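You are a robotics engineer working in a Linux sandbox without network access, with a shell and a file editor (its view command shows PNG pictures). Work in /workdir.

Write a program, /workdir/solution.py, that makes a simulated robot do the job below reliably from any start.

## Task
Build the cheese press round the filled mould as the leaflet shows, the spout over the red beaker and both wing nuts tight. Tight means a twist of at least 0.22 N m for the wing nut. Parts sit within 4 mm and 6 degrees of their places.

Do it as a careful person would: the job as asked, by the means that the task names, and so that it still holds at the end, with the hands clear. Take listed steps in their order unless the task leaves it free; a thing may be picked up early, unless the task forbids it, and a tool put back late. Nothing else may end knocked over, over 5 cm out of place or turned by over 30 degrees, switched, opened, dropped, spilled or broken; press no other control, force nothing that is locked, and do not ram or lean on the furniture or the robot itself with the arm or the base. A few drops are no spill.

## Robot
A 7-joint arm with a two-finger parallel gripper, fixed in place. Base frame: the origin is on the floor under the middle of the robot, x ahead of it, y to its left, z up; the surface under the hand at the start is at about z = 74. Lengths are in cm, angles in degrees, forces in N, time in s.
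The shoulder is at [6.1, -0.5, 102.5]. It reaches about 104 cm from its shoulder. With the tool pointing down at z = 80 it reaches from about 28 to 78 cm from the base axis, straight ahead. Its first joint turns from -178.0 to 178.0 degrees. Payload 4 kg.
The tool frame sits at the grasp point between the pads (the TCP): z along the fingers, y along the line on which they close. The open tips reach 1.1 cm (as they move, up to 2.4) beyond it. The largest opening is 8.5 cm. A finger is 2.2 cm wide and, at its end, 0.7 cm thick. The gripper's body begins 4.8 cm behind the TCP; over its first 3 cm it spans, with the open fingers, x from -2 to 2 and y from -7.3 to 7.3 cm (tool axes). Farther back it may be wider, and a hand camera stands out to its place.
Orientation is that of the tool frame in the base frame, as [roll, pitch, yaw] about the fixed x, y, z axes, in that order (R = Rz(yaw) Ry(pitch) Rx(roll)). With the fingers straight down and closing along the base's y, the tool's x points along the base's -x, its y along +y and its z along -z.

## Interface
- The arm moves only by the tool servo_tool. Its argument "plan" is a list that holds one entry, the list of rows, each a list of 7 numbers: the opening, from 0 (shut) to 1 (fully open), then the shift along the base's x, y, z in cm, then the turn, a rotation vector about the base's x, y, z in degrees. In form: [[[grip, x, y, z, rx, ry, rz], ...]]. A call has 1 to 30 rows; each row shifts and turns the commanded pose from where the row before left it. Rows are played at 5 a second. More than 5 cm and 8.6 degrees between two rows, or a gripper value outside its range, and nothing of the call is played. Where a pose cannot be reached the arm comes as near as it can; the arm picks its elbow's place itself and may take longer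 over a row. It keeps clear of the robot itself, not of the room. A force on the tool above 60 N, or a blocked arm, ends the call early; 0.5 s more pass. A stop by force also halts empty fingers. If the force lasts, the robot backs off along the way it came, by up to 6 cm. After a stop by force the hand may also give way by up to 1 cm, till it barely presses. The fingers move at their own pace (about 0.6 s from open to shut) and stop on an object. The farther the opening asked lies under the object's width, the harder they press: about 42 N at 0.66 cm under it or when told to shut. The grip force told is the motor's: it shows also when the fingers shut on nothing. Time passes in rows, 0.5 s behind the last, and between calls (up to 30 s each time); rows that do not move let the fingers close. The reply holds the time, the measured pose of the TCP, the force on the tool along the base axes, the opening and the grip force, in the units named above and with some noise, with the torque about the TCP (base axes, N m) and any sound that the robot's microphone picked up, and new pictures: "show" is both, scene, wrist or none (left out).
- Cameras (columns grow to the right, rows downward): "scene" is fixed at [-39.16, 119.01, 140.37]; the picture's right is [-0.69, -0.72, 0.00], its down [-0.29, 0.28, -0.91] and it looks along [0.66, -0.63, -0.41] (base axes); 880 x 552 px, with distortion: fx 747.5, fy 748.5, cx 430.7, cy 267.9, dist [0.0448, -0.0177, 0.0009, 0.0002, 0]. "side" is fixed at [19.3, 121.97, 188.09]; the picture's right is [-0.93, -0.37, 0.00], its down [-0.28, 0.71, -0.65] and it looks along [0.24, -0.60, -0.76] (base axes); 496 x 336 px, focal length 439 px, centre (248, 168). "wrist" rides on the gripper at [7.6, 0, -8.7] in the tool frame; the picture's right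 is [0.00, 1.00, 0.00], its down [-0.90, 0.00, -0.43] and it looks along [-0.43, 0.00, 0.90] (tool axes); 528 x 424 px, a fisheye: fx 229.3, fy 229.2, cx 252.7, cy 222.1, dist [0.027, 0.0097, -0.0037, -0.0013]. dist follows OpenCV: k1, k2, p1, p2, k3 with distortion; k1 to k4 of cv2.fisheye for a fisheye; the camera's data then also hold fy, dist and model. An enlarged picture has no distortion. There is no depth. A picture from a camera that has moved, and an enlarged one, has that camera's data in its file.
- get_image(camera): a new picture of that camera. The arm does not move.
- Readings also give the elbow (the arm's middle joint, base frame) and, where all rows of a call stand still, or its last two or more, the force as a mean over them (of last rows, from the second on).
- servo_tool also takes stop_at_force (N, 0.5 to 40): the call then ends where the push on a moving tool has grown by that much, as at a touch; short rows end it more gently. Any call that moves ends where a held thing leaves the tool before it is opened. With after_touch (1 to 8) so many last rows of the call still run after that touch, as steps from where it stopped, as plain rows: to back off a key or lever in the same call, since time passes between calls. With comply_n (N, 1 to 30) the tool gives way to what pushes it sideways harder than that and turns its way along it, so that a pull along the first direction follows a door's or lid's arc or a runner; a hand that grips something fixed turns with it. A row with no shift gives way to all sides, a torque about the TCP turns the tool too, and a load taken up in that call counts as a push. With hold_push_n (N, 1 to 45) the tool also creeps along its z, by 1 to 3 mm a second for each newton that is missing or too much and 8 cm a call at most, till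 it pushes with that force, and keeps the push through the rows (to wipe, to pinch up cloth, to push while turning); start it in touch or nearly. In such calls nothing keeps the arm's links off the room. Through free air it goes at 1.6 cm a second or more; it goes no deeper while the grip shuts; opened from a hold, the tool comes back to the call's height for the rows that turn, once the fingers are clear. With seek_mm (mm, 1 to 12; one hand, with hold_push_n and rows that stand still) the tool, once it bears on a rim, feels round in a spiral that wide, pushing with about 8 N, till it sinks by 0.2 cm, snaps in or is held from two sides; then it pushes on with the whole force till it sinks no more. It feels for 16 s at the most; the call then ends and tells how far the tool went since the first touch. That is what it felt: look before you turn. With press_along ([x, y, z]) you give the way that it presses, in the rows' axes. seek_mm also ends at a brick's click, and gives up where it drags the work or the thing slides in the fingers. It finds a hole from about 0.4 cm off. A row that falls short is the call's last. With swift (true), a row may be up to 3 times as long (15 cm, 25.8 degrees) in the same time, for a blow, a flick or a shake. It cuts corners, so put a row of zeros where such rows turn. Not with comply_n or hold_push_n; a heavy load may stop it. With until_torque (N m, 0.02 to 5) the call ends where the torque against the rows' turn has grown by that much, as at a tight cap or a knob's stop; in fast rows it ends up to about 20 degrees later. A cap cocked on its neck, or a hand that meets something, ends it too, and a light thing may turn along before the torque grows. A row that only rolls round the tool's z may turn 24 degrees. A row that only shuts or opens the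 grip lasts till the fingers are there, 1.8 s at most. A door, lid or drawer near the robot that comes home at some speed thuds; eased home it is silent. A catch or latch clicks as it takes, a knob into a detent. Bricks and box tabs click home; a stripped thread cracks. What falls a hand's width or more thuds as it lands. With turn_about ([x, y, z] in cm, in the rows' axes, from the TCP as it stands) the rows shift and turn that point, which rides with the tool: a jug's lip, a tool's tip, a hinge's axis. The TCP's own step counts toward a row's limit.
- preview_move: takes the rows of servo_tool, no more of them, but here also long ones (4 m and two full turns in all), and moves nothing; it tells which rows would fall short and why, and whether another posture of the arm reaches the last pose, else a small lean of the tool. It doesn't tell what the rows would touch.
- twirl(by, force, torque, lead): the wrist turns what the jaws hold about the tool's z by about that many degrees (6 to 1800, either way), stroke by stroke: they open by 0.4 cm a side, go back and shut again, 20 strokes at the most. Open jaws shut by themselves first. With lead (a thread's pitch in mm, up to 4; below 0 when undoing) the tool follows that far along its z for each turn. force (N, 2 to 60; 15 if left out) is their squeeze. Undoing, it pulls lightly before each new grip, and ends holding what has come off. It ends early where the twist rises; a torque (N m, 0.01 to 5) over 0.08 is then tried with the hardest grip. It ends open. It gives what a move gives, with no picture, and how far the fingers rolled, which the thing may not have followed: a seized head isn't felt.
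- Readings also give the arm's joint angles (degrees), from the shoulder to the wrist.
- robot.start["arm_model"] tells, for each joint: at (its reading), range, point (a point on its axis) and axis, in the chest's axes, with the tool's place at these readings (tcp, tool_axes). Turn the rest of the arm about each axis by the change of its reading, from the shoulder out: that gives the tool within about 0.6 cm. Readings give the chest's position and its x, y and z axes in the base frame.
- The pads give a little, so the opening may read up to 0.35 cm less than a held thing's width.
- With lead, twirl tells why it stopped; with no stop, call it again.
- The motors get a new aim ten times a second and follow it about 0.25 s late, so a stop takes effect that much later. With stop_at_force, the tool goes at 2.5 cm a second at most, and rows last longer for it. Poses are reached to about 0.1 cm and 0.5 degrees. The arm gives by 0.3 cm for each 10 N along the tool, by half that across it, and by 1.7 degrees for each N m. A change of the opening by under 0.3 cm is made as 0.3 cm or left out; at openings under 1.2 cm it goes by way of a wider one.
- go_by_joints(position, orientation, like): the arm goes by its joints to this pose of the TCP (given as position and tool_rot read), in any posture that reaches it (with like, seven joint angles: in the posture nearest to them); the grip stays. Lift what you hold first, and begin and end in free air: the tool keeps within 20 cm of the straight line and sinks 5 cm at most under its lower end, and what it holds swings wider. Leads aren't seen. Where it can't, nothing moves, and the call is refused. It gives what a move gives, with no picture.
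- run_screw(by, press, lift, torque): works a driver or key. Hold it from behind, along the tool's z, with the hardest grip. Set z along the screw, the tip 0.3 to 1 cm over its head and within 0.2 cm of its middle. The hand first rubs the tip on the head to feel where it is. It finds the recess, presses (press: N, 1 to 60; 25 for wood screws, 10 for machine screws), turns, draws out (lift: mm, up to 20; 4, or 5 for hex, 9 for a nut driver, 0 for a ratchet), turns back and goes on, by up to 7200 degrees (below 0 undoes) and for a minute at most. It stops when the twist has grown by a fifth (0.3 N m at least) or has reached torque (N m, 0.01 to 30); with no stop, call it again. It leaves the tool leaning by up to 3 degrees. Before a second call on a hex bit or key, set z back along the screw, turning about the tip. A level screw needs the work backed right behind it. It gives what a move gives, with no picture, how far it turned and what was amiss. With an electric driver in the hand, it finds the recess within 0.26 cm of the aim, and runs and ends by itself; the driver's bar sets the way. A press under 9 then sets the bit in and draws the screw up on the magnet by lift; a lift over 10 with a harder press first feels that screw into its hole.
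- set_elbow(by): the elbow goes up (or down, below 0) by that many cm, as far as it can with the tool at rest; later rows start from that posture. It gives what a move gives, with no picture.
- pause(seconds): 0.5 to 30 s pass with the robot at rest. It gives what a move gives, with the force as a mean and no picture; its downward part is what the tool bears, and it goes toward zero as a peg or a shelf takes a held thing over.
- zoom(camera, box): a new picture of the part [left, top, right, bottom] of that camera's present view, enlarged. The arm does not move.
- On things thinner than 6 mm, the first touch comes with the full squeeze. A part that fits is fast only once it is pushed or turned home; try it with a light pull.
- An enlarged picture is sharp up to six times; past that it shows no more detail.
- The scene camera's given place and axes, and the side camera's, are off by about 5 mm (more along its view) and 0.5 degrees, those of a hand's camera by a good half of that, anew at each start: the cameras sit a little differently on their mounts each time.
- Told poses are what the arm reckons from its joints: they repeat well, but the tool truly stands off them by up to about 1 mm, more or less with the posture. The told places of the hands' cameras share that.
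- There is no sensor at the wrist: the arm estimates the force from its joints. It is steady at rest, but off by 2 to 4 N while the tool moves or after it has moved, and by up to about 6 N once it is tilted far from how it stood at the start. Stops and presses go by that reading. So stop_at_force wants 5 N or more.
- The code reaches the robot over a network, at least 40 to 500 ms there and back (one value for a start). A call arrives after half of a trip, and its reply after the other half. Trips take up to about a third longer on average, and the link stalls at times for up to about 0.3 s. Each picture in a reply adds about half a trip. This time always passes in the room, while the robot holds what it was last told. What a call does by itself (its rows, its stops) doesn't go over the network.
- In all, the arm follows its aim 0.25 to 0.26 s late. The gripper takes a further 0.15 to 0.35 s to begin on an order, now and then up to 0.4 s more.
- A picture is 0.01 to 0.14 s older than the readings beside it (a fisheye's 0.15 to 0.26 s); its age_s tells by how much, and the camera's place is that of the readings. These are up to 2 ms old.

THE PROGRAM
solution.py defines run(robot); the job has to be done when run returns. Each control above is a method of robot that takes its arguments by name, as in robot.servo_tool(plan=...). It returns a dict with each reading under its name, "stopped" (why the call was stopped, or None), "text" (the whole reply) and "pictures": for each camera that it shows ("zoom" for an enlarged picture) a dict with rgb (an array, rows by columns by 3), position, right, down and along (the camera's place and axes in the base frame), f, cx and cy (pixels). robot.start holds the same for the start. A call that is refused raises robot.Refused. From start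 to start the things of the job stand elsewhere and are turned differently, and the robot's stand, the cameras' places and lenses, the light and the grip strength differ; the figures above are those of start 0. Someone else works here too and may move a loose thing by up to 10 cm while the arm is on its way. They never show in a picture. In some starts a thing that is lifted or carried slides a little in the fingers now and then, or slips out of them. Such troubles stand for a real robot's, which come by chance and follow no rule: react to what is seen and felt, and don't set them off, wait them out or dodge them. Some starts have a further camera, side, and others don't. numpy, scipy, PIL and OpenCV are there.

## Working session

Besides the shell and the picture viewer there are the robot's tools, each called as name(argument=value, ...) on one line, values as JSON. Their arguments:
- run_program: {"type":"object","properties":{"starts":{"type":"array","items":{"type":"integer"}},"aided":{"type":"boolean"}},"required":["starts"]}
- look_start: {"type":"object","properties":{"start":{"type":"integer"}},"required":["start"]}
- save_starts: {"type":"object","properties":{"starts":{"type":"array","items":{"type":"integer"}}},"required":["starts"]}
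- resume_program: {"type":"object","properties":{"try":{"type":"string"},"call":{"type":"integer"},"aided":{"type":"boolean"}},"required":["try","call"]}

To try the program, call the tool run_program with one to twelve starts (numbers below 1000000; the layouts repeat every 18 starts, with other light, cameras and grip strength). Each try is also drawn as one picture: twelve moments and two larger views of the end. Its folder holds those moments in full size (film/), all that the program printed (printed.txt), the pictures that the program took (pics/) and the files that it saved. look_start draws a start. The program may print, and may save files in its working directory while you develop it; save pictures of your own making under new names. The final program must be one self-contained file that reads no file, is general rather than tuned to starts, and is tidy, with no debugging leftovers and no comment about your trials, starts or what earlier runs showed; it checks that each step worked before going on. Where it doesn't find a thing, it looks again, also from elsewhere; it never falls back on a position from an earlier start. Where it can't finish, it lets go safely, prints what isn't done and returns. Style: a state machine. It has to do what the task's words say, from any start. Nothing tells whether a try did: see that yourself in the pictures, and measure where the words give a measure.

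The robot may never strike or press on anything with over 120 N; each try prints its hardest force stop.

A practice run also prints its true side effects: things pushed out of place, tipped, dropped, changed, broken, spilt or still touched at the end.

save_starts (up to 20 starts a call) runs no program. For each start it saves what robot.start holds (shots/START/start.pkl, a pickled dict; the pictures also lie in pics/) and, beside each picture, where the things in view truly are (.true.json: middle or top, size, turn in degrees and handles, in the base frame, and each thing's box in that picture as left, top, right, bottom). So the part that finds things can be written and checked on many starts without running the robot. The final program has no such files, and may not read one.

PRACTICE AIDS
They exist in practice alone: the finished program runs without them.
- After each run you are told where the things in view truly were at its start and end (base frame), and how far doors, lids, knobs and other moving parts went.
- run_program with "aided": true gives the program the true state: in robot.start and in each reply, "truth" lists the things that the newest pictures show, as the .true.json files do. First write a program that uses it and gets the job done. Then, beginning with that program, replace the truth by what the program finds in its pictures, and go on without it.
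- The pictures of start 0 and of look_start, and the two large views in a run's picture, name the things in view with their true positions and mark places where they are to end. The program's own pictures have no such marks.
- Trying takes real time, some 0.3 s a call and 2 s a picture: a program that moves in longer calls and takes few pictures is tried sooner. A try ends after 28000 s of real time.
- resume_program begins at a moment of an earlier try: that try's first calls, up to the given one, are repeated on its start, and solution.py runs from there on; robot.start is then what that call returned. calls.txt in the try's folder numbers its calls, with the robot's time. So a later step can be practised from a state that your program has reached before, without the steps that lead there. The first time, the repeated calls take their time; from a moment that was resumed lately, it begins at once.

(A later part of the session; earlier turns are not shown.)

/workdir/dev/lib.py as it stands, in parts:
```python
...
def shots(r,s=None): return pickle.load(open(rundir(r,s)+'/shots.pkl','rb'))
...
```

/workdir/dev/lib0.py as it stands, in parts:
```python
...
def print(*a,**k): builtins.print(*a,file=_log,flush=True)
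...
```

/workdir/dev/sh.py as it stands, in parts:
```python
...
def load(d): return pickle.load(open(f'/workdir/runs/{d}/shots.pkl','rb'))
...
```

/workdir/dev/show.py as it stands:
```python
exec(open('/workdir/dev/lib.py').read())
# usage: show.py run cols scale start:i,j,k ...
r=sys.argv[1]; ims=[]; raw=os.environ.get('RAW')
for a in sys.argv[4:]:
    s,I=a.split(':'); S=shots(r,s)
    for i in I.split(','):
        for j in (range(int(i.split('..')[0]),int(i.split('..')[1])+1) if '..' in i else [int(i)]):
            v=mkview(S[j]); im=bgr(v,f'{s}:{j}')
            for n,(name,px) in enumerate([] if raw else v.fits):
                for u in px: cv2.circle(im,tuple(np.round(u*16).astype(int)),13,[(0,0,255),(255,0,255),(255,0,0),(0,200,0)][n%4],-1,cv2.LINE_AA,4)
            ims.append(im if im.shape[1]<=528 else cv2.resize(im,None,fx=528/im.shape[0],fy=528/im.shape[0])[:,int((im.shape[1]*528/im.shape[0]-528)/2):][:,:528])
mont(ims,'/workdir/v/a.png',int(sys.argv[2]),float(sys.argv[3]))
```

```bash
cd /workdir; grep -a -E "feel short|SETBACK|Trace|Error|SOUND" runs/019_start2/log.txt | cut -c1-120 | tail -9; grep -a -E "\] S |BOUT" runs/019_start2/log.txt | sed 's/ dT.*\]//; s/  */ /g; s/ lean / l/; s/ sup / s/; s/ t0 [-0-9.]* / /' | awk 'NR<8 || (NR<33 && NR%4==0) || NR>=33' | cut -c1-150
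```

```text
[593]   feel short 0.0 off mm [ 0.16 -0.52 -0.5 ] F [-2.   0.2 -0.9]
[609]   feel short 0.0 off mm [ 2.1  -3.06  4.34] F [ 1.6 -0.3  5.8]
[627]   feel short 0.0 off mm [0.06 0.03 0.03] F [-1.  -0.2  0. ]
[647]   feel short 0.71 off mm [-0.72 -0.28  7.04] F [-0.4  0.8  1.3]
[671]   feel short 0.0 off mm [0.02 0.22 0.34] F [ 0.1 -0.4 -0.5]
[683]   feel short 0.34 off mm [0.04 0.52 3.43] F [-1.8  0.7  1.6]
[696]   feel short 0.0 off mm [-0.73 -0.35 -0.68] F [-0.7 -0.2  1.7]
[716]   feel short 0.57 off mm [-0.48 -0.1   5.71] F [-1.2  0.9  2. ]
[724] BOUT 0
[744] S boss [-10.1 -0.07 22.98] l1.0 s0.72 slip -0 ang 89 w 1.8 [-0.11 -0.13] [-0.07 -0.07] TW -0.05 dF [ 5.3 -1.2 0. ] 
[757] S tips [-10.05 -0.08 23.01] l0.4 s0.70 slip 0 ang 90 w 4.47 [-0.03 -0. ] [-0.04 -0.03] TW 0.02 dF [-0.2 0.1 -0.1] 
[770] S boss [-10.06 -0.05 23.05] l1.1 s0.79 slip 0 ang 90 w 1.8 [-0.06 -0.07] [-0.13 -0.13] TW 0.06 dF [-0.2 -1.7 -0.8] 
[784] S tips [-10.05 -0.05 23.09] l0.4 s0.76 slip 0 ang 90 w 4.47 [0.1 0.09] [0.03 0.03] TW 0.07 dF [-1.3 -1.6 -1.4] 
[799] S boss [-10.1 -0.03 23.12] l1.1 s0.75 slip -0 ang 90 w 1.8 [-0.08 -0.07] [0. 0.01] TW -0.08 dF [ 3.2 -2.6 0.7] 
[811] S tips [-10.05 0.01 23.15] l0.2 s0.74 slip -0 ang 90 w 4.47 [-0.13 -0.13] [-0.07 -0.07] TW -0.06 dF [ 2. -0.3 0.8] 
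[825] S boss [-10.02 0.01 23.15] l0.6 s0.81 slip -1 ang 89 w 1.8 [-0.06 -0.05] [-0.07 -0.07] TW 0.02 dF [ 0. 0.3 -0.5] 
[880] S boss [-10.08 0.02 23.19] l0.7 s0.79 slip 31 ang 31 w 0.72 [-0.05 -0.05] [-0.03 -0.03] TW -0.02 dF [-1.3 -1.2 4. ] 
[937] S boss [-10.1 0.03 23.24] l0.4 s0.71 slip 15 ang 15 w 0.75 [ 0.02 -0.01] [-0.02 -0.02] TW 0.03 dF [-1.5 -0.4 3.5] 
[994] S boss [-10.16 0.05 23.28] l0.8 s0.76 slip 14 ang 14 w 0.81 [-0.02 -0.02] [-0.05 -0.05] TW 0.03 dF [-2.2 1.4 3.1] 
[1049] S boss [-10.18 0.08 23.31] l0.3 s0.74 slip 12 ang 12 w 0.67 [-0.04 -0.03] [-0.08 -0.06] TW 0.04 dF [-3.1 -0.9 3. ] 
[1106] S boss [-10.13 0.07 23.19] l1.1 s0.50 slip 6 ang 96 w 0.72 [-0.03 -0.03] [-0.01 -0. ] TW -0.03 dF [-0.9 -0.9 4.8] 
[1161] S boss [-10.18 0.09 23.21] l0.7 s0.74 slip 16 ang 16 w 0.81 [-0.13 -0.13] [-0.1 -0.1] TW -0.03 dF [-0.9 -1.6 3.3] 
[1175] S boss [-10.16 0.07 23.22] l0.5 s0.72 slip 15 ang 15 w 0.67 [-0.09 -0.08] [-0.08 -0.08] TW -0.01 dF [-0.4 -1.2 4.6] 
[1189] S boss [-10.18 0.07 23.23] l0.3 s0.74 slip 14 ang 14 w 0.75 [-0.11 -0.11] [-0.05 -0.06] TW -0.05 dF [-1.5 -0.2 2.2] 
[1203] S boss [-10.24 0.05 23.22] l0.7 s0.70 slip 15 ang 15 w 0.81 [-0.14 -0.15] [-0.2 -0.19] TW 0.05 dF [2. 0.3 4.5] 
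[1217] S boss [-10.2 0.08 23.22] l0.7 s0.76 slip 14 ang 14 w 0.64 [-0.13 -0.12] [-0.14 -0.13] TW 0.01 dF [-0.9 0.3 4.2] 
[1230] S boss [-10.23 0.09 23.23] l0.7 s0.72 slip 14 ang 14 w 0.64 [-0.24 -0.22] [-0.18 -0.18] TW -0.06 dF [-1.2 -1. 3.3] 
[1244] S boss [-10.2 0.08 23.24] l0.4 s0.78 slip 13 ang 13 w 0.75 [-0.16 -0.16] [-0.05 -0.06] TW -0.10 dF [ 0.8 -0.3 2.8] 
[1258] S boss [-10.2 0.09 23.23] l0.5 s0.74 slip 13 ang 13 w 0.72 [-0.21 -0.2 ] [-0.18 -0.18] TW -0.03 dF [-0.1 -2.5 2.4] 
[1271] S boss [-10.19 0.09 23.24] l0.2 s0.71 slip 13 ang 13 w 0.67 [-0.05 -0.06] [-0.11 -0.11] TW 0.05 dF [ 1. -1.8 3.9] 
[1285] S boss [-10.21 0.05 23.23] l0.2 s0.69 slip 13 ang 13 w 0.75 [-0.03 -0.03] [-0.01 -0.01] TW -0.02 dF [-1.6 2. 2.2] 
[1299] S boss [-10.23 0.05 23.25] l0.6 s0.71 slip 13 ang 13 w 0.61 [-0.2 -0.19] [-0.24 -0.23] TW 0.04 dF [-0.7 0.5 4.6] 
[1312] S boss [-10.24 0.06 23.23] l0.6 s0.77 slip 13 ang 13 w 0.72 [-0.2 -0.2] [-0.12 -0.11] TW -0.09 dF [-2.1 -1.1 4.4] 
[1327] S boss [-10.27 0.07 23.24] l0.7 s0.73 slip 13 ang 13 w 0.67 [0.02 0.02] [-0.02 -0.03] TW 0.04 dF [ 0.1 -0.7 3.4] 
[1341] S boss [-10.24 0.08 23.23] l0.3 s0.73 slip 13 ang 13 w 0.61 [-0.13 -0.13] [-0.14 -0.13] TW 0.00 dF [-0.9 1.6 2.7] 
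[1354] S boss [-10.24 0.06 23.22] l0.7 s0.76 slip 12 ang 12 w 0.67 [0. 0.02] [-0.04 -0.05] TW 0.05 dF [-1.5 -1.5 4.2] 
[1368] S boss [-10.25 0.07 23.23] l0.6 s0.74 slip 12 ang 12 w 0.72 [ 0. -0.] [-0.04 -0.04] TW 0.04 dF [-0.7 -1.3 1.9] 
[1382] S boss [-10.26 0.07 23.24] l0.6 s0.71 slip 12 ang 12 w 0.64 [0.1 0.09] [0.06 0.05] TW 0.04 dF [-1.5 0. 2.5] 
[1395] S boss [-10.27 0.09 23.25] l0.7 s0.73 slip 12 ang 12 w 0.64 [-0.03 -0.05] [-0.05 -0.05] TW 0.01 dF [-1.2 0.1 5.1] 
[1410] S boss [-10.23 0.07 23.25] l0.9 s0.74 slip 12 ang 12 w 0.67 [-0.07 -0.05] [-0.05 -0.06] TW -0.01 dF [-0.1 -0.6 3.9] 
[1425] S tips [-10.26 0.04 23.25] l0.3 s0.72 slip 12 ang 102 w 4.47 [-0.1 -0.09] [-0.05 -0.04] TW -0.05 dF [ 2.1 -2.4 -1.4] 
[1430] BOUT 0
[1452] S tips [ 9.76 0.1 22.92] l0.4 s0.70 slip -0 ang 180 w 4.44 [-0.1 -0.09] [-0.03 -0.03] TW -0.07 dF [-1.9 -1.1 0.5] 
[1468] S tips [ 9.72 0.15 22.87] l0.5 s0.69 slip -0 ang 180 w 4.44 [-0.04 -0.05] [-0.1 -0.09] TW 0.05 dF [ 0. -0.2 -0.1] 
[1484] S tips [ 9.74 0.09 22.82] l0.4 s0.77 slip 0 ang 180 w 4.44 [-0.17 -0.15] [-0.1 -0.1] TW -0.06 dF [ 3.5 0. -0.7] 
[1501] S tips [ 9.74 0.07 22.75] l0.2 s0.69 slip -1 ang 179 w 4.44 [-0.16 -0.17] [-0.1 -0.08] TW -0.08 dF [ 1.2 -1.5 0.4] 
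[1518] S tips [ 9.75 0.08 22.69] l0.1 s0.70 slip -1 ang 179 w 4.44 [-0.24 -0.25] [-0.21 -0.21] TW -0.04 dF [ 1.2 -3.2 1.4] 
[1534] S tips [ 9.75 0.11 22.61] l0.3 s0.67 slip -0 ang 180 w 4.44 [-0.12 -0.11] [-0.11 -0.11] TW -0.01 dF [ 4.2 -1.8 -0.2] 
[1550] S tips [ 9.72 0.08 22.56] l0.6 s0.71 slip -0 ang 180 w 4.44 [-0.19 -0.2 ] [-0.14 -0.13] TW -0.06 dF [3.3 2.1 0.2] 
[1566] S tips [ 9.74 0.06 22.51] l0.5 s0.71 slip 0 ang 180 w 4.44 [-0.24 -0.22] [-0.14 -0.13] TW -0.09 dF [ 0.7 -3.3 0.1] 
[1582] S tips [ 9.77 0.05 22.45] l0.2 s0.68 slip -0 ang 180 w 4.44 [-0.16 -0.15] [-0.11 -0.09] TW -0.06 dF [3.2 0.1 1. ] 
[1598] S tips [ 9.72 0.08 22.38] l0.7 s0.69 slip -0 ang 180 w 4.44 [-0.12 -0.12] [-0.1 -0.1] TW -0.02 dF [ 2.6 0.5 -0.8] 
[1604] BOUT 1
[1622] S boss [-10.25 0.07 23.24] l1.5 s0.80 slip 0 ang 89 w 0.67 [-0.01 -0.02] [-0.02 -0.03] TW 0.01 dF [-0.5 -2.7 4.7] 
[1635] S tips [-10.26 0.1 23.19] l1.9 s0.53 slip -6 ang 84 w 3.51 [-0.07 -0.07] [-0.07 -0.08] TW 0.00 dF [0.3 0.5 0.7] 
[1649] S boss [-10.26 0.06 23.17] l1.3 s0.49 slip 8 ang 98 w 0.72 [-0.05 -0.05] [0.03 0.01] TW -0.07 dF [ 2.2 -3.8 1.5] 
[1662] S tips [-10.29 0.07 23.14] l1.3 s0.53 slip -6 ang 84 w 3.48 [-0.12 -0.11] [-0.15 -0.16] TW 0.04 dF [ 0.3 -0.6 0.1] 
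[1676] S boss [-10.31 0.01 23.14] l1.0 s0.44 slip 4 ang 94 w 0.64 [-0.05 -0.04] [ 0.01 -0.01] TW -0.04 dF [ 1.3 -1.4 3.1] 
[1690] S boss [-10.35 0.04 23.12] l0.5 s0.73 slip 16 ang 16 w 0.75 [-0.07 -0.09] [-0.05 -0.04] TW -0.04 dF [-2.6 -0.9 4.7] 
[1705] S boss [-10.37 0.02 23.13] l0.8 s0.69 slip 15 ang 15 w 0.75 [0.02 0.01] [-0.03 -0.01] TW 0.03 dF [-0.8 0.4 3.4] 
[1719] S boss [-10.36 0.08 23.13] l0.5 s0.71 slip 15 ang 15 w 0.81 [0.05 0.07] [0.06 0.05] TW 0.00 dF [-0.5 0.2 4.1] 
[1732] S boss [-10.35 0.02 23.14] l0.4 s0.73 slip 14 ang 14 w 0.64 [-0.07 -0.08] [-0.17 -0.17] TW 0.09 dF [-0.1 0. 2.8] 
[1746] S boss [-10.35 0.03 23.14] l0.6 s0.74 slip 14 ang 14 w 0.75 [-0.03 -0.02] [-0.01 -0. ] TW -0.02 dF [ 0.6 -0.4 0.1] 
[1760] S boss [-10.37 0.01 23.16] l0.2 s0.76 slip 14 ang 14 w 0.81 [0.02 0. ] [0.05 0.05] TW -0.04 dF [-2.5 -0.4 4.3] 
[1774] S boss [-10.37 0.04 23.16] l0.4 s0.69 slip 14 ang 14 w 0.75 [-0.16 -0.16] [-0.16 -0.14] TW -0.01 dF [-1.4 -1.1 2.1] 
[1787] S boss [-10.4 0.03 23.17] l0.4 s0.69 slip 13 ang 13 w 0.67 [-0.07 -0.07] [-0.11 -0.12] TW 0.04 dF [-0.8 -1.2 3.6] 
[1801] S boss [-10.4 0.13 23.16] l0.7 s0.77 slip 13 ang 13 w 0.61 [-0.11 -0.12] [-0.19 -0.18] TW 0.07 dF [-0.8 -0.4 3.6] 
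[1815] S tips [-10.39 0.04 23.17] l0.2 s0.72 slip 11 ang 101 w 4.47 [0.09 0.11] [0.08 0.09] TW 0.01 dF [-3.7 -1.9 0.5] 
[1829] S boss [-10.37 0.02 23.14] l1.3 s0.78 slip 0 ang 90 w 0.75 [-0.02 -0.02] [0.01 0.01] TW -0.03 dF [-0.7 -3.7 3.8] 
[1833] BOUT 1
[1854] S tips [ 9.61 0.14 22.34] l0.6 s0.69 slip -0 ang 180 w 4.44 [-0.13 -0.14] [-0.01 -0.02] TW -0.12 dF [-1. -0.7 2. ] 
[1870] S tips [ 9.6 0.14 22.28] l0.5 s0.71 slip -0 ang 180 w 4.44 [-0.06 -0.06] [0. 0.] TW -0.06 dF [ 2. -2.7 0.6] 
[1887] S tips [ 9.64 0.15 22.22] l0.7 s0.67 slip -1 ang 179 w 4.47 [-0.08 -0.07] [-0.02 -0.02] TW -0.06 dF [3. 0.1 0.9] 
[1901] S tips [ 9.62 0.12 22.15] l0.4 s0.64 slip -0 ang 180 w 4.44 [0.03 0.04] [0.03 0.03] TW 0.00 dF [ 0. 0.2 -0.1] stopped in row 14: the held thing
```

```bash
cd /workdir; tail -12 runs/019_start2/log.txt | cut -c1-330; grep -a -n "scene shot" runs/019_start2/log.txt;  grep -a -E "^\[(60[0-9]|61[0-2])\]" runs/019_start2/log.txt | cut -c1-170; python3 - <<'E'
import pickle
S=pickle.load(open('/workdir/runs/019_start2/shots.pkl','rb')); print([(i,round(s['t'])) for i,s in enumerate(S) if s['who']=='scene'],len(S))
E
```

```text
[1858]   fit measure_nut wing nut #101 sup 0.71 [59.4  14.51 96.21] yaw 9.05 lean 0.5
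[1861]   grip 3.5 4.44 27.2
[1870] S tips [ 9.6   0.14 22.28] lean 0.5 sup 0.71 slip -0 ang 180 w 4.44 t0 -0.01 [-0.06 -0.06] [0. 0.] TW -0.06 dF [ 2.  -2.7  0.6] dT [-0.08  0.15  0.06] 
[1874]   fit measure_nut wing nut #102 sup 0.67 [59.37 14.48 96.15] yaw -171.84 lean 0.7
[1878]   grip 3.5 4.47 33.0
[1887] S tips [ 9.64  0.15 22.22] lean 0.7 sup 0.67 slip -1 ang 179 w 4.47 t0 -0.06 [-0.08 -0.07] [-0.02 -0.02] TW -0.06 dF [3.  0.1 0.9] dT [-0.2   0.04  0.06] 
[1891]   fit measure_nut wing nut #103 sup 0.64 [59.39 14.51 96.08] yaw 9.17 lean 0.4
[1894]   grip 3.5 4.44 27.2
[1898]   STOP stopped in row 14: the held thing left the tool; the commanded pose is now the measured one [] [  6.1  37.1 -17.6  66.3  10.6  78.  -30.3]
[1901] S tips [ 9.62  0.12 22.15] lean 0.4 sup 0.64 slip -0 ang 180 w 4.44 t0 -0.13 [0.03 0.04] [0.03 0.03] TW 0.00 dF [ 0.   0.2 -0.1] dT [-0.02 -0.02  0.  ] stopped in row 14: the held thing left the tool; the commanded pose is now the measured one
[1906] scene shot 104
[1906] cpu 26.2
66:[724] scene shot 18
213:[1604] scene shot 81
266:[1906] scene shot 104
[601]      q [-62  79 -66  57  37 103 -50] [-41  64   0  59 -13  96 -16] 2
[604]   fit measure_held wing nut #2 sup 0.78 [ 43.62 -22.17  77.55] yaw -149.40 lean 1.2
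[604]   fit measure_held wing nut #2 sup 0.78 [ 43.62 -22.16  77.55] yaw -149.40 lean 1.1
[604]     held d [0.04 0.   0.09] [-0.02  0.65  0.04]
[609]   feel short 0.0 off mm [ 2.1  -3.06  4.34] F [ 1.6 -0.3  5.8]
[612] == wing nut cost 3.1 tilt 34 az -60->52 [-0.   -0.63  2.94]
[(18, 724), (81, 1604), (104, 1906)] 105
```

```bash
cd /workdir; RAW=1 python3 dev/show.py 19 3 1.1 2:18,81,104,19,60,103
```

```text
(no output)
```

View /workdir/v/a.png

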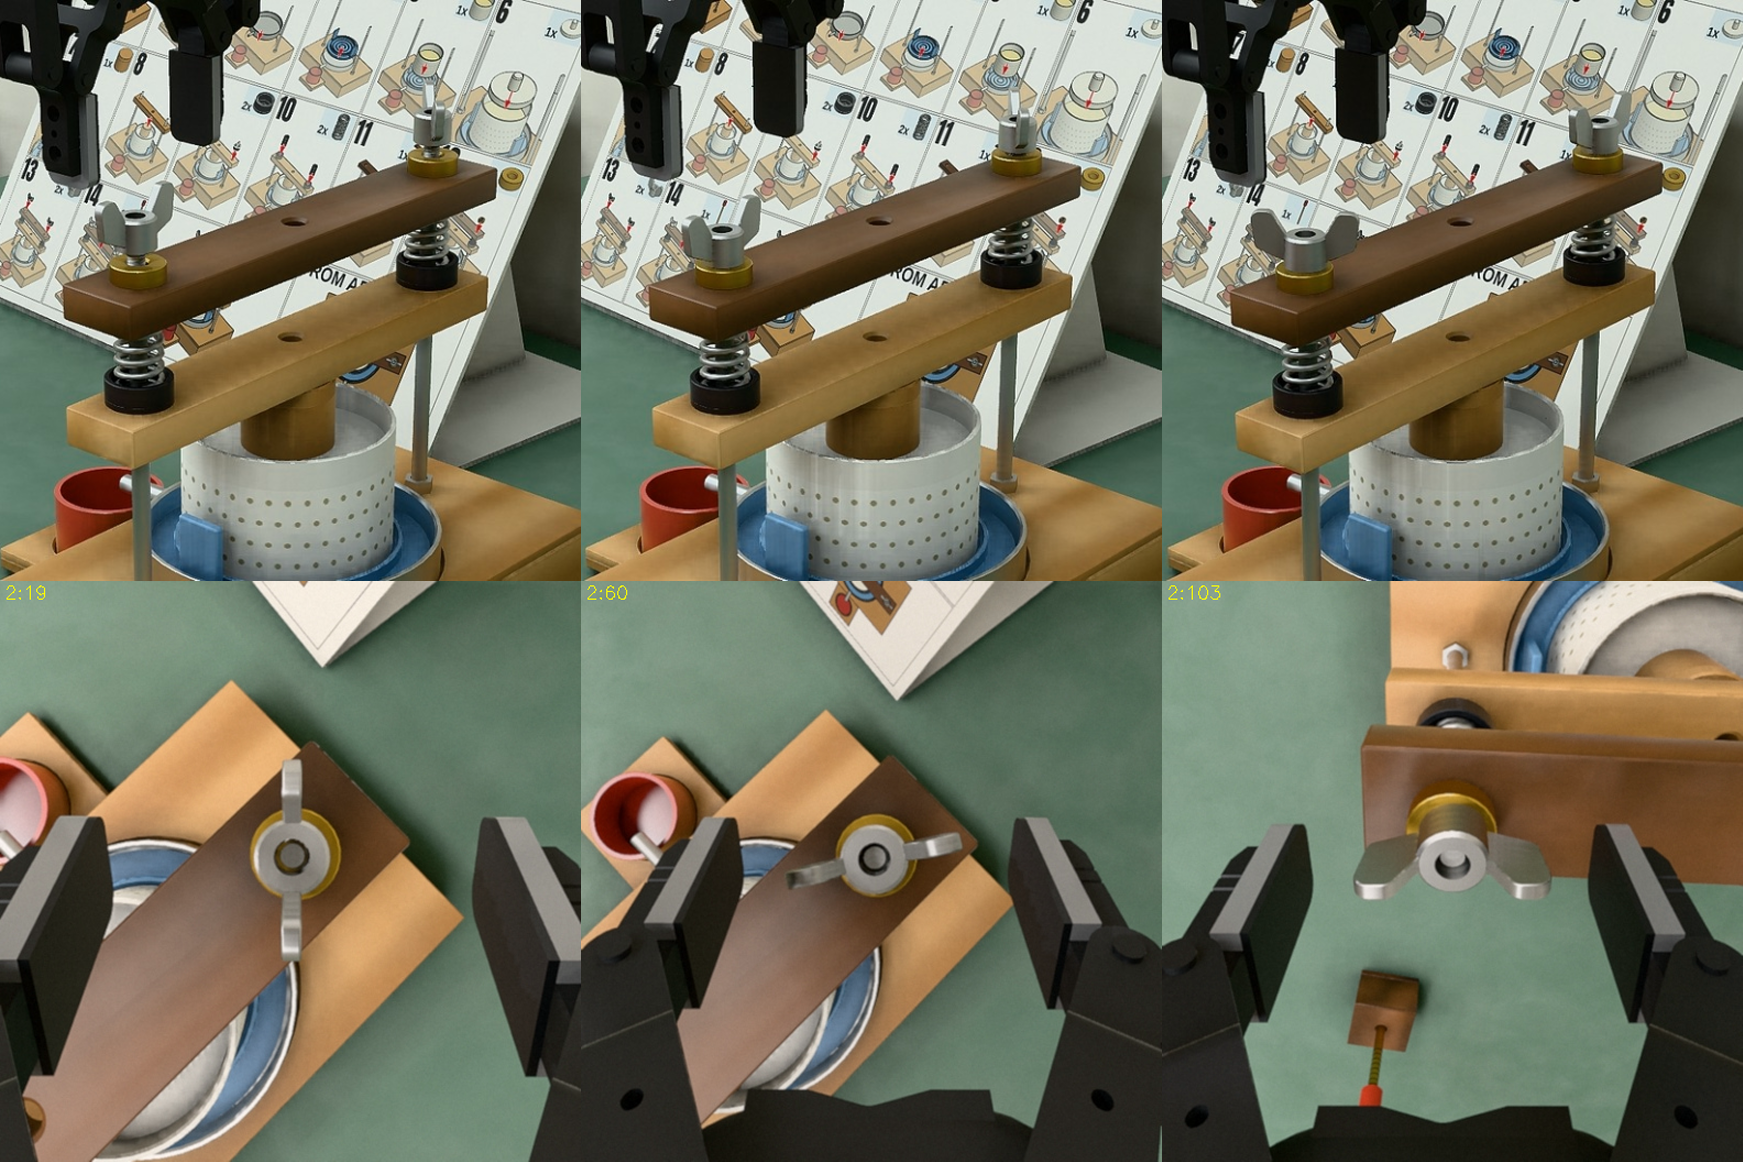

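```bash
cd /workdir && ls && wc -l src/*.py && cat dev/e8.py && cat build.sh
```

```text
__pycache__
build.sh
dev
pics
runs
shots
solution.py
src
src_v1
start0
v
  233 src/a_geom.py
  195 src/b_view.py
   67 src/c_hand.py
  257 src/d_arm.py
  155 src/e_parts.py
   62 src/f_sight.py
  168 src/g_plan.py
  202 src/h_bench.py
  284 src/j_job.py
 1623 total
def tz(a): return float(a.torque @ a.tool.R[:, 2])
def reads(a, n=3):
    out = [tz(a)]
    for _ in range(n - 1): a.pause(.5); out.append(tz(a))
    return np.array(out)
def bout(j, nut, turns):
    a, b = j.arm, j.bench
    stroke = b.stroke(nut.pose.p, nut); hold, tool, angle = stroke.next(nut.pose); j.part = nut
    a.grip(hold.opening); j.travel(tool.moved(3.5 * UP)); b.measure_nut(nut, range(-20, 21, 4))
    hold, tool, angle = stroke.next(nut.pose); a.go(tool, step=1.2); done = 0; worst = 0
    while done < 360 * turns - 20:
        y0 = nut.pose.yaw; sup = b.measure_nut(nut, range(-12, 41, 4)); slip = wrap(nut.pose.yaw - y0)
        hold, tool, angle = stroke.next(nut.pose)
        a.go(tool, step=1.2); a.grip(hold.width - 1); w = a.width; t0 = tz(a); F0 = a.force
        stopped = a.swing(nut.pose.p, -angle, PITCH * angle / 360, rest=3, until_torque=0.7)
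        why = a.reply['stopped']; F1 = a.force; T1 = a.torque; t1 = reads(a, 2); r1 = a.tool
        a.grip(hold.opening); t2 = reads(a, 2); F2 = a.force
        log('S', 'tips' if hold is stroke.tips else 'boss', b.press.pose.inv() @ nut.pose.p, f'lean {nut.pose.lean:.1f} sup {sup:.2f} slip {slip:.0f} ang {angle:.0f} w {w} t0 {t0:.2f}', t1, t2, f'TW {t1.mean()-t2.mean():.2f}', 'dF', (F1 - F2).round(1), 'dT', T1 - a.torque, why or '')
        worst = abs(t1.mean() - t2.mean())
        nut.pose = upright(nut.pose.p - PITCH * angle / 360 * UP, nut.pose.yaw - angle); done += angle
        hold, tool, angle = stroke.next(nut.pose); a.go(tool, degrees=14, swift=True)
        if stopped: worst = 9; break
    a.go(a.aim.moved(3.5 * UP), step=1.2)
    return worst
def _run(robot):
    j = restore(robot, SNAP); a, b = j.arm, j.bench
    st = j.choose
    while st: st = st()
    scene(a, b.press.pose.p + 19 * UP, 13)
    for k, turns in enumerate((5, 2, 2, 2, 2, 2, 2, 2)):
        W = []
        for nut in b.nuts: log('BOUT', k); W.append(bout(j, nut, turns))
        scene(a, b.press.pose.p + 19 * UP, 13); snapshot(j, f'bout{k}')
        if max(W) > .5: break
#!/bin/bash
cd /workdir
if [ -z "$1" ]; then cat src/*.py > solution.py; else cat src/*.py dev/dbg.py "$@" > solution.py; fi
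python3 -m py_compile solution.py
```

```bash
cd /workdir && cat src/j_job.py
```

```text
# ---------------------------------------------------------------- the job

PATIENCE = 7
IN_HAND = vec(0.3, 0.03, 0.3, 0.4, 1.5, 0.4)
STATIONS = [(12, 46), (-25, 46), (48, 46), (15, 32), (-35, 32), (55, 32), (30, 60), (-10, 62)]


class Job:
    """The state machine. Each state is a method that gives the next state."""

    def __init__(self, robot):
        self.arm = Arm(robot)
        self.bench = Bench(self.arm)
        self.steps = list(STEPS)
        self.part = self.transfer = self.held = self.grip_width = self.shift = None
        self.setbacks, self.calibrated = [], False

    def run(self):
        state = self.start
        while state:
            try:
                state = state()
            except (Setback, self.arm.robot.Refused) as setback:
                self.setbacks.append(str(setback))
                if state == self.give_up:
                    return
                state = self.recover if len(self.setbacks) <= PATIENCE else self.give_up

    # helpers

    def spheres(self):
        spheres = hand_spheres(round(self.arm.width, 1))
        if self.held:
            carried = self.part.kind.spheres
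            spheres = np.vstack([spheres, np.c_[self.held @ carried[:, :3], carried[:, 3]]])
        return spheres

    def route(self, goal, bend=None):
        return self.bench.planner(self.held and self.part).route(self.arm.aim, goal, self.spheres(), bend)

    def travel(self, goal):
        """Takes the hand to the goal by a free way. A wrist that is wound up is unwound first."""
        arm = self.arm
        wound = max(abs(arm.joints[[4, 6]])) > 168 or (arm.bend() < 0 < arm.slack_at(goal, 1))
        if wound and not self.held and norm(goal.p - arm.aim.p) > 6:
            self.rise()
            arm.unwind(self.bench.station(arm.bearing(arm.aim.p), 46))
        way = self.route(goal, arm.bend()) or self.route(goal)
        if not way:
            raise Setback("found no free way for the arm")
        arm.go(*way)
        arm.raise_elbow()
        self.follow()

    def rise(self):
        """Takes the hand well over everything, drawing it in as far as its reach demands."""
        arm = self.arm
        inward, height = -toward(arm.bearing(arm.aim.p)), max(0, self.bench.level + 33 - arm.aim.p[2])
        radius = norm((arm.aim.p - arm.shoulder)[:2])
        goal = arm.aim.moved(height * UP + max(0, radius - 56) * inward)
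        if norm(goal.p - arm.aim.p) > 1:
            arm.move(*(self.route(goal) or [arm.aim.moved(height * UP), goal]), rest=1, stop_at_force=15)
        if arm.tool.p[2] < self.bench.level + 25:
            raise Setback("the arm does not get clear of the table")

    def follow(self):
        if self.held:
            self.part.pose = self.arm.tool @ self.held

    def measure_held(self):
        """Finds how the part sits in the fingers."""
        self.follow()
        part, arm = self.part, self.arm
        view = self.bench.close_up(part.points[arm.sees(part.points, arm.tool)])
        self.follow()
        prior = {"expected": arm.tool @ self.transfer.hold.tool.inv(), "basis": Pose(arm.tool @ (1.5 * UP), arm.tool.R)}
        pose, support = fit_pose([view], part.kind, part.pose, IN_HAND, reaches=FINE[1:], **prior)
        slid = best_shift([view], part.kind, part.pose, lattice(1.2, 0, 1.2, step=0.08) @ arm.tool.R.T, 0.06)
        slid, slid_support = fit_pose([view], part.kind, slid, IN_HAND * [2, 1, 2, 1, 3, 1], **prior)
        if slid_support > support + 0.1:
            pose, support = slid, slid_support
        if support < 0.4:
            raise Setback(f"the {part.kind.name} is not in the fingers as it was")
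        self.held = self.likely(arm.tool.inv() @ pose)
        self.follow()

    def likely(self, found):
        """Tempers a pose in the hand along the line of sight, where a picture of a small part tells little."""
        kind, gripped = self.part.kind, self.transfer.hold.tool.inv()
        middle = np.clip(gripped.inv() @ (1.5 * UP), *kind.bounds)
        slide, sight = found @ middle - gripped @ middle, unit(found @ middle - self.arm.mount.p)
        doubt, spread = 0.6 / np.ptp(kind.points[:, 1]), 0.08 + 1.5 * norm(np.cross(slide, sight))
        return found.moved(-(slide @ sight) * sight * doubt ** 2 / (doubt ** 2 + spread ** 2))

    def seat(self):
        """Where the part in the hand belongs, turned as it was planned."""
        press, period = self.bench.press, self.part.kind is not NUT and self.part.kind.period
        yaw = wrap(self.transfer.target.yaw - press.pose.yaw)
        return press.pose @ upright(self.steps[0].place, period * round(yaw / period) if period else yaw)

    def vantage(self):
        """A tool pose near the seat from which the camera sees the mouth past the part in the hand."""
        arm, bench, step = self.arm, self.bench, self.steps[0]
        above = (self.seat() @ self.held.inv()).moved((step.depth + 1.2) * UP)
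        planner, spheres, options = bench.planner(self.part), self.spheres(), []
        for offset in (distance * toward(hand_azimuth(above.R) + angle) + height * UP for angle in range(0, 360, 45)
                       for distance in (2, 2.7, 3.6, 5, 7.5) for height in (0, 3, 7)):
            tool = above.moved(offset)
            if planner.is_free(tool, spheres, 0.8):
                eye = (tool @ arm.mount).p
                points = bench.mouth(step, eye)[:, :3]
                seen = np.all([arm.sees(points + 0.45 * toward(angle), tool, [Thing(step.kind, tool @ self.held)])
                               for angle in range(0, 360, 90)], axis=0)
                options.append((-unit(points[seen] - eye)[:, 2].sum(), norm(offset), tool))
        most = max((option[0] for option in options), default=0)
        return max(options, key=lambda option: min(option[0] / most, 0.9) - 0.05 * option[1])[2] if most else above

    # states

    def start(self):
        arm, bench = self.arm, self.bench
        arm.grip(FULL_OPENING)
        arm.go(Pose((*arm.tool.p[:2], max(arm.tool.p[2], bench.level + 33)), arm.tool.R))
        for station in STATIONS:
            arm.go(bench.station(*station))
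            if arm.calibrate_camera():
                break
        return self.survey

    def survey(self):
        """Looks over the table, station by station, till all loose things are found."""
        arm, bench = self.arm, self.bench
        arm.grip(FULL_OPENING)
        for index, station in enumerate(STATIONS):
            self.travel(bench.station(*station))
            if not index:
                bench.forget()
            bench.scan()
            if not bench.missing and (index >= 2 or self.calibrated):
                break
        if not bench.press:
            raise Setback("did not find the base")
        if self.calibrated:
            return self.choose
        bench.outline_table()
        return self.calibrate

    def calibrate(self):
        """Looks at the base with the hand turned in several ways, to learn how the hand truly stands."""
        arm, bench, views = self.arm, self.bench, []
        bearing = arm.bearing(bench.press.pose.p)
        radius = min(norm((bench.press.pose.p - arm.shoulder)[:2]) - 6, 54)
        for azimuth, tilt in ((0, 45), (-65, 30), (-120, 10), (0, 0), (65, 30), (120, 10)):
            tool = Pose(bench.station(bearing, radius).p - 4 * UP, hand_axes(bearing + azimuth, tilt))
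            if bench.planner().is_free(tool, self.spheres(), 3):
                self.travel(tool)
                views.append(bench.close_up(bench.press.points))
        bench.press.pose = arm.calibrate_tool(views, BASE, bench.press.pose)
        bench.level, self.calibrated = bench.press.pose.p[2], True
        return self.choose

    def choose(self):
        if not self.steps:
            return None
        step, bench = self.steps[0], self.bench
        options = {bench.transfer(part, step): part for part in bench.loose if part.kind is step.kind}
        self.transfer = cheapest(options)
        if not self.transfer:
            raise Setback(f"found no way to carry the {step.kind.name}")
        self.part = options[self.transfer]
        return self.approach

    def approach(self):
        arm, bench, part, transfer = self.arm, self.bench, self.part, self.transfer
        part.pose = transfer.source
        arm.grip(transfer.hold.opening)
        self.travel((part.pose @ transfer.hold.tool).moved(transfer.lift * UP))
        pose, support = bench.measure(part, bench.close_up(part.points))
        if support < 0.45:
            raise Setback(f"the {part.kind.name} is not where it was")
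        part.pose = pose
        return self.grasp

    def grasp(self):
        arm, part, transfer = self.arm, self.part, self.transfer
        hold = transfer.hold
        grasp = part.pose @ hold.tool
        arm.settle(grasp.moved(transfer.lift * UP))
        if arm.feel(grasp, 9, 0.5, enough=0.2) > 0.25:
            raise Setback(f"the fingers met something over the {part.kind.name}")
        arm.grip(hold.width - 1.0)
        if abs(arm.width - hold.width) > 0.4 or arm.width < 0.15:
            raise Setback(f"the fingers missed the {part.kind.name}")
        self.held, self.grip_width = hold.tool.inv(), arm.width
        arm.go(arm.aim.moved(transfer.lift * UP), step=1.2)
        self.measure_held()
        return self.carry if transfer.final else self.set_down

    def set_down(self):
        arm, transfer = self.arm, self.transfer
        self.travel((transfer.target @ self.held.inv()).moved(transfer.entry * UP))
        self.measure_held()
        goal = transfer.target @ self.held.inv()
        arm.go(goal.moved(0.8 * UP), step=1.2)
        arm.feel(goal.moved(-0.3 * UP), 6, 0.15, enough=0.5)
        self.let_go()
        self.part.pose = transfer.target
        return self.choose

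    def carry(self):
        self.travel(self.vantage())
        self.measure_held()
        self.bench.measure_base()
        self.shift = self.bench.measure_mouth(self.steps[0])
        return self.start_nut if self.part.kind is NUT else self.insert

    def insert(self):
        arm, step = self.arm, self.steps[0]
        goal = self.seat().moved(self.shift) @ self.held.inv()
        above = goal.moved((step.depth + 1.2) * UP)
        self.travel(above)
        arm.settle(goal.moved((step.depth + 0.35) * UP))
        if not arm.feel(goal.moved(max(step.depth - 0.7, 0) * UP), 5, 0.1) and step.depth > 0.7:
            arm.feel(goal, 6, 0.25, enough=0.2)
        self.follow()
        if self.part.pose.p[2] < self.seat().p[2] + 0.3:
            return self.release
        arm.move(above, step=0.5)
        raise Setback(f"the {step.kind.name} does not go into its place")

    def let_go(self):
        self.arm.grip(self.transfer.hold.opening)
        self.held = None
        self.arm.go(self.arm.aim.moved(self.transfer.entry * UP), step=1.2)

    def release(self):
        bench, part = self.bench, self.part
        seat = part.pose = self.seat()
        self.let_go()
        bench.measure(part, bench.close_up(part.points), vec(0.3, 0.3, 0.1, 0.5, 0.5, 3), 0.6)
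        bench.attach(part, seat)
        self.steps.pop(0)
        self.setbacks = []
        return self.choose

    def start_nut(self):
        """Sets a wing nut on the tip of its rod and gives it a first turn."""
        arm, bench, nut = self.arm, self.bench, self.part
        seat = self.seat().moved(self.shift)
        goal, span = seat @ self.held.inv(), bench.stroke(seat.p, nut).span
        self.travel(goal.moved(1.4 * UP))
        arm.settle(goal.moved(0.5 * UP))
        short = arm.feel(goal.moved(-0.6 * UP), 5, 0.06, enough=0.8)
        if not 0 < short < 1.05:
            arm.move(goal.moved(1.4 * UP), step=0.5)
            raise Setback("the wing nut does not meet the tip of its rod")
        arm.swing(seat.p, -span, PITCH * span / 360 + 0.02, rest=1)
        nut.pose = upright(seat.p, seat.yaw - span)
        self.let_go()
        bench.loose.remove(nut)
        bench.nuts.append(nut)
        bench.measure_nut(nut, range(-20, 21, 4))
        self.steps.pop(0)
        self.setbacks = []
        return self.choose

    def recover(self):
        """Goes on with the part if it is still in the hand, and else looks over the table again."""
        arm = self.arm
        arm.pause(0.5)
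        if self.held and abs(arm.width - self.grip_width) < 0.25:
            return self.carry if self.transfer.final else self.set_down
        self.held = None
        if arm.width < 7 and self.transfer:
            arm.grip(self.transfer.hold.opening)
        arm.move(arm.aim.moved(LIFT * UP), step=1.2)
        return self.survey

    def give_up(self):
        print("Not done:", ", ".join(step.kind.name for step in self.steps), "-", self.setbacks[-1])


def run(robot):
    Job(robot).run()
```

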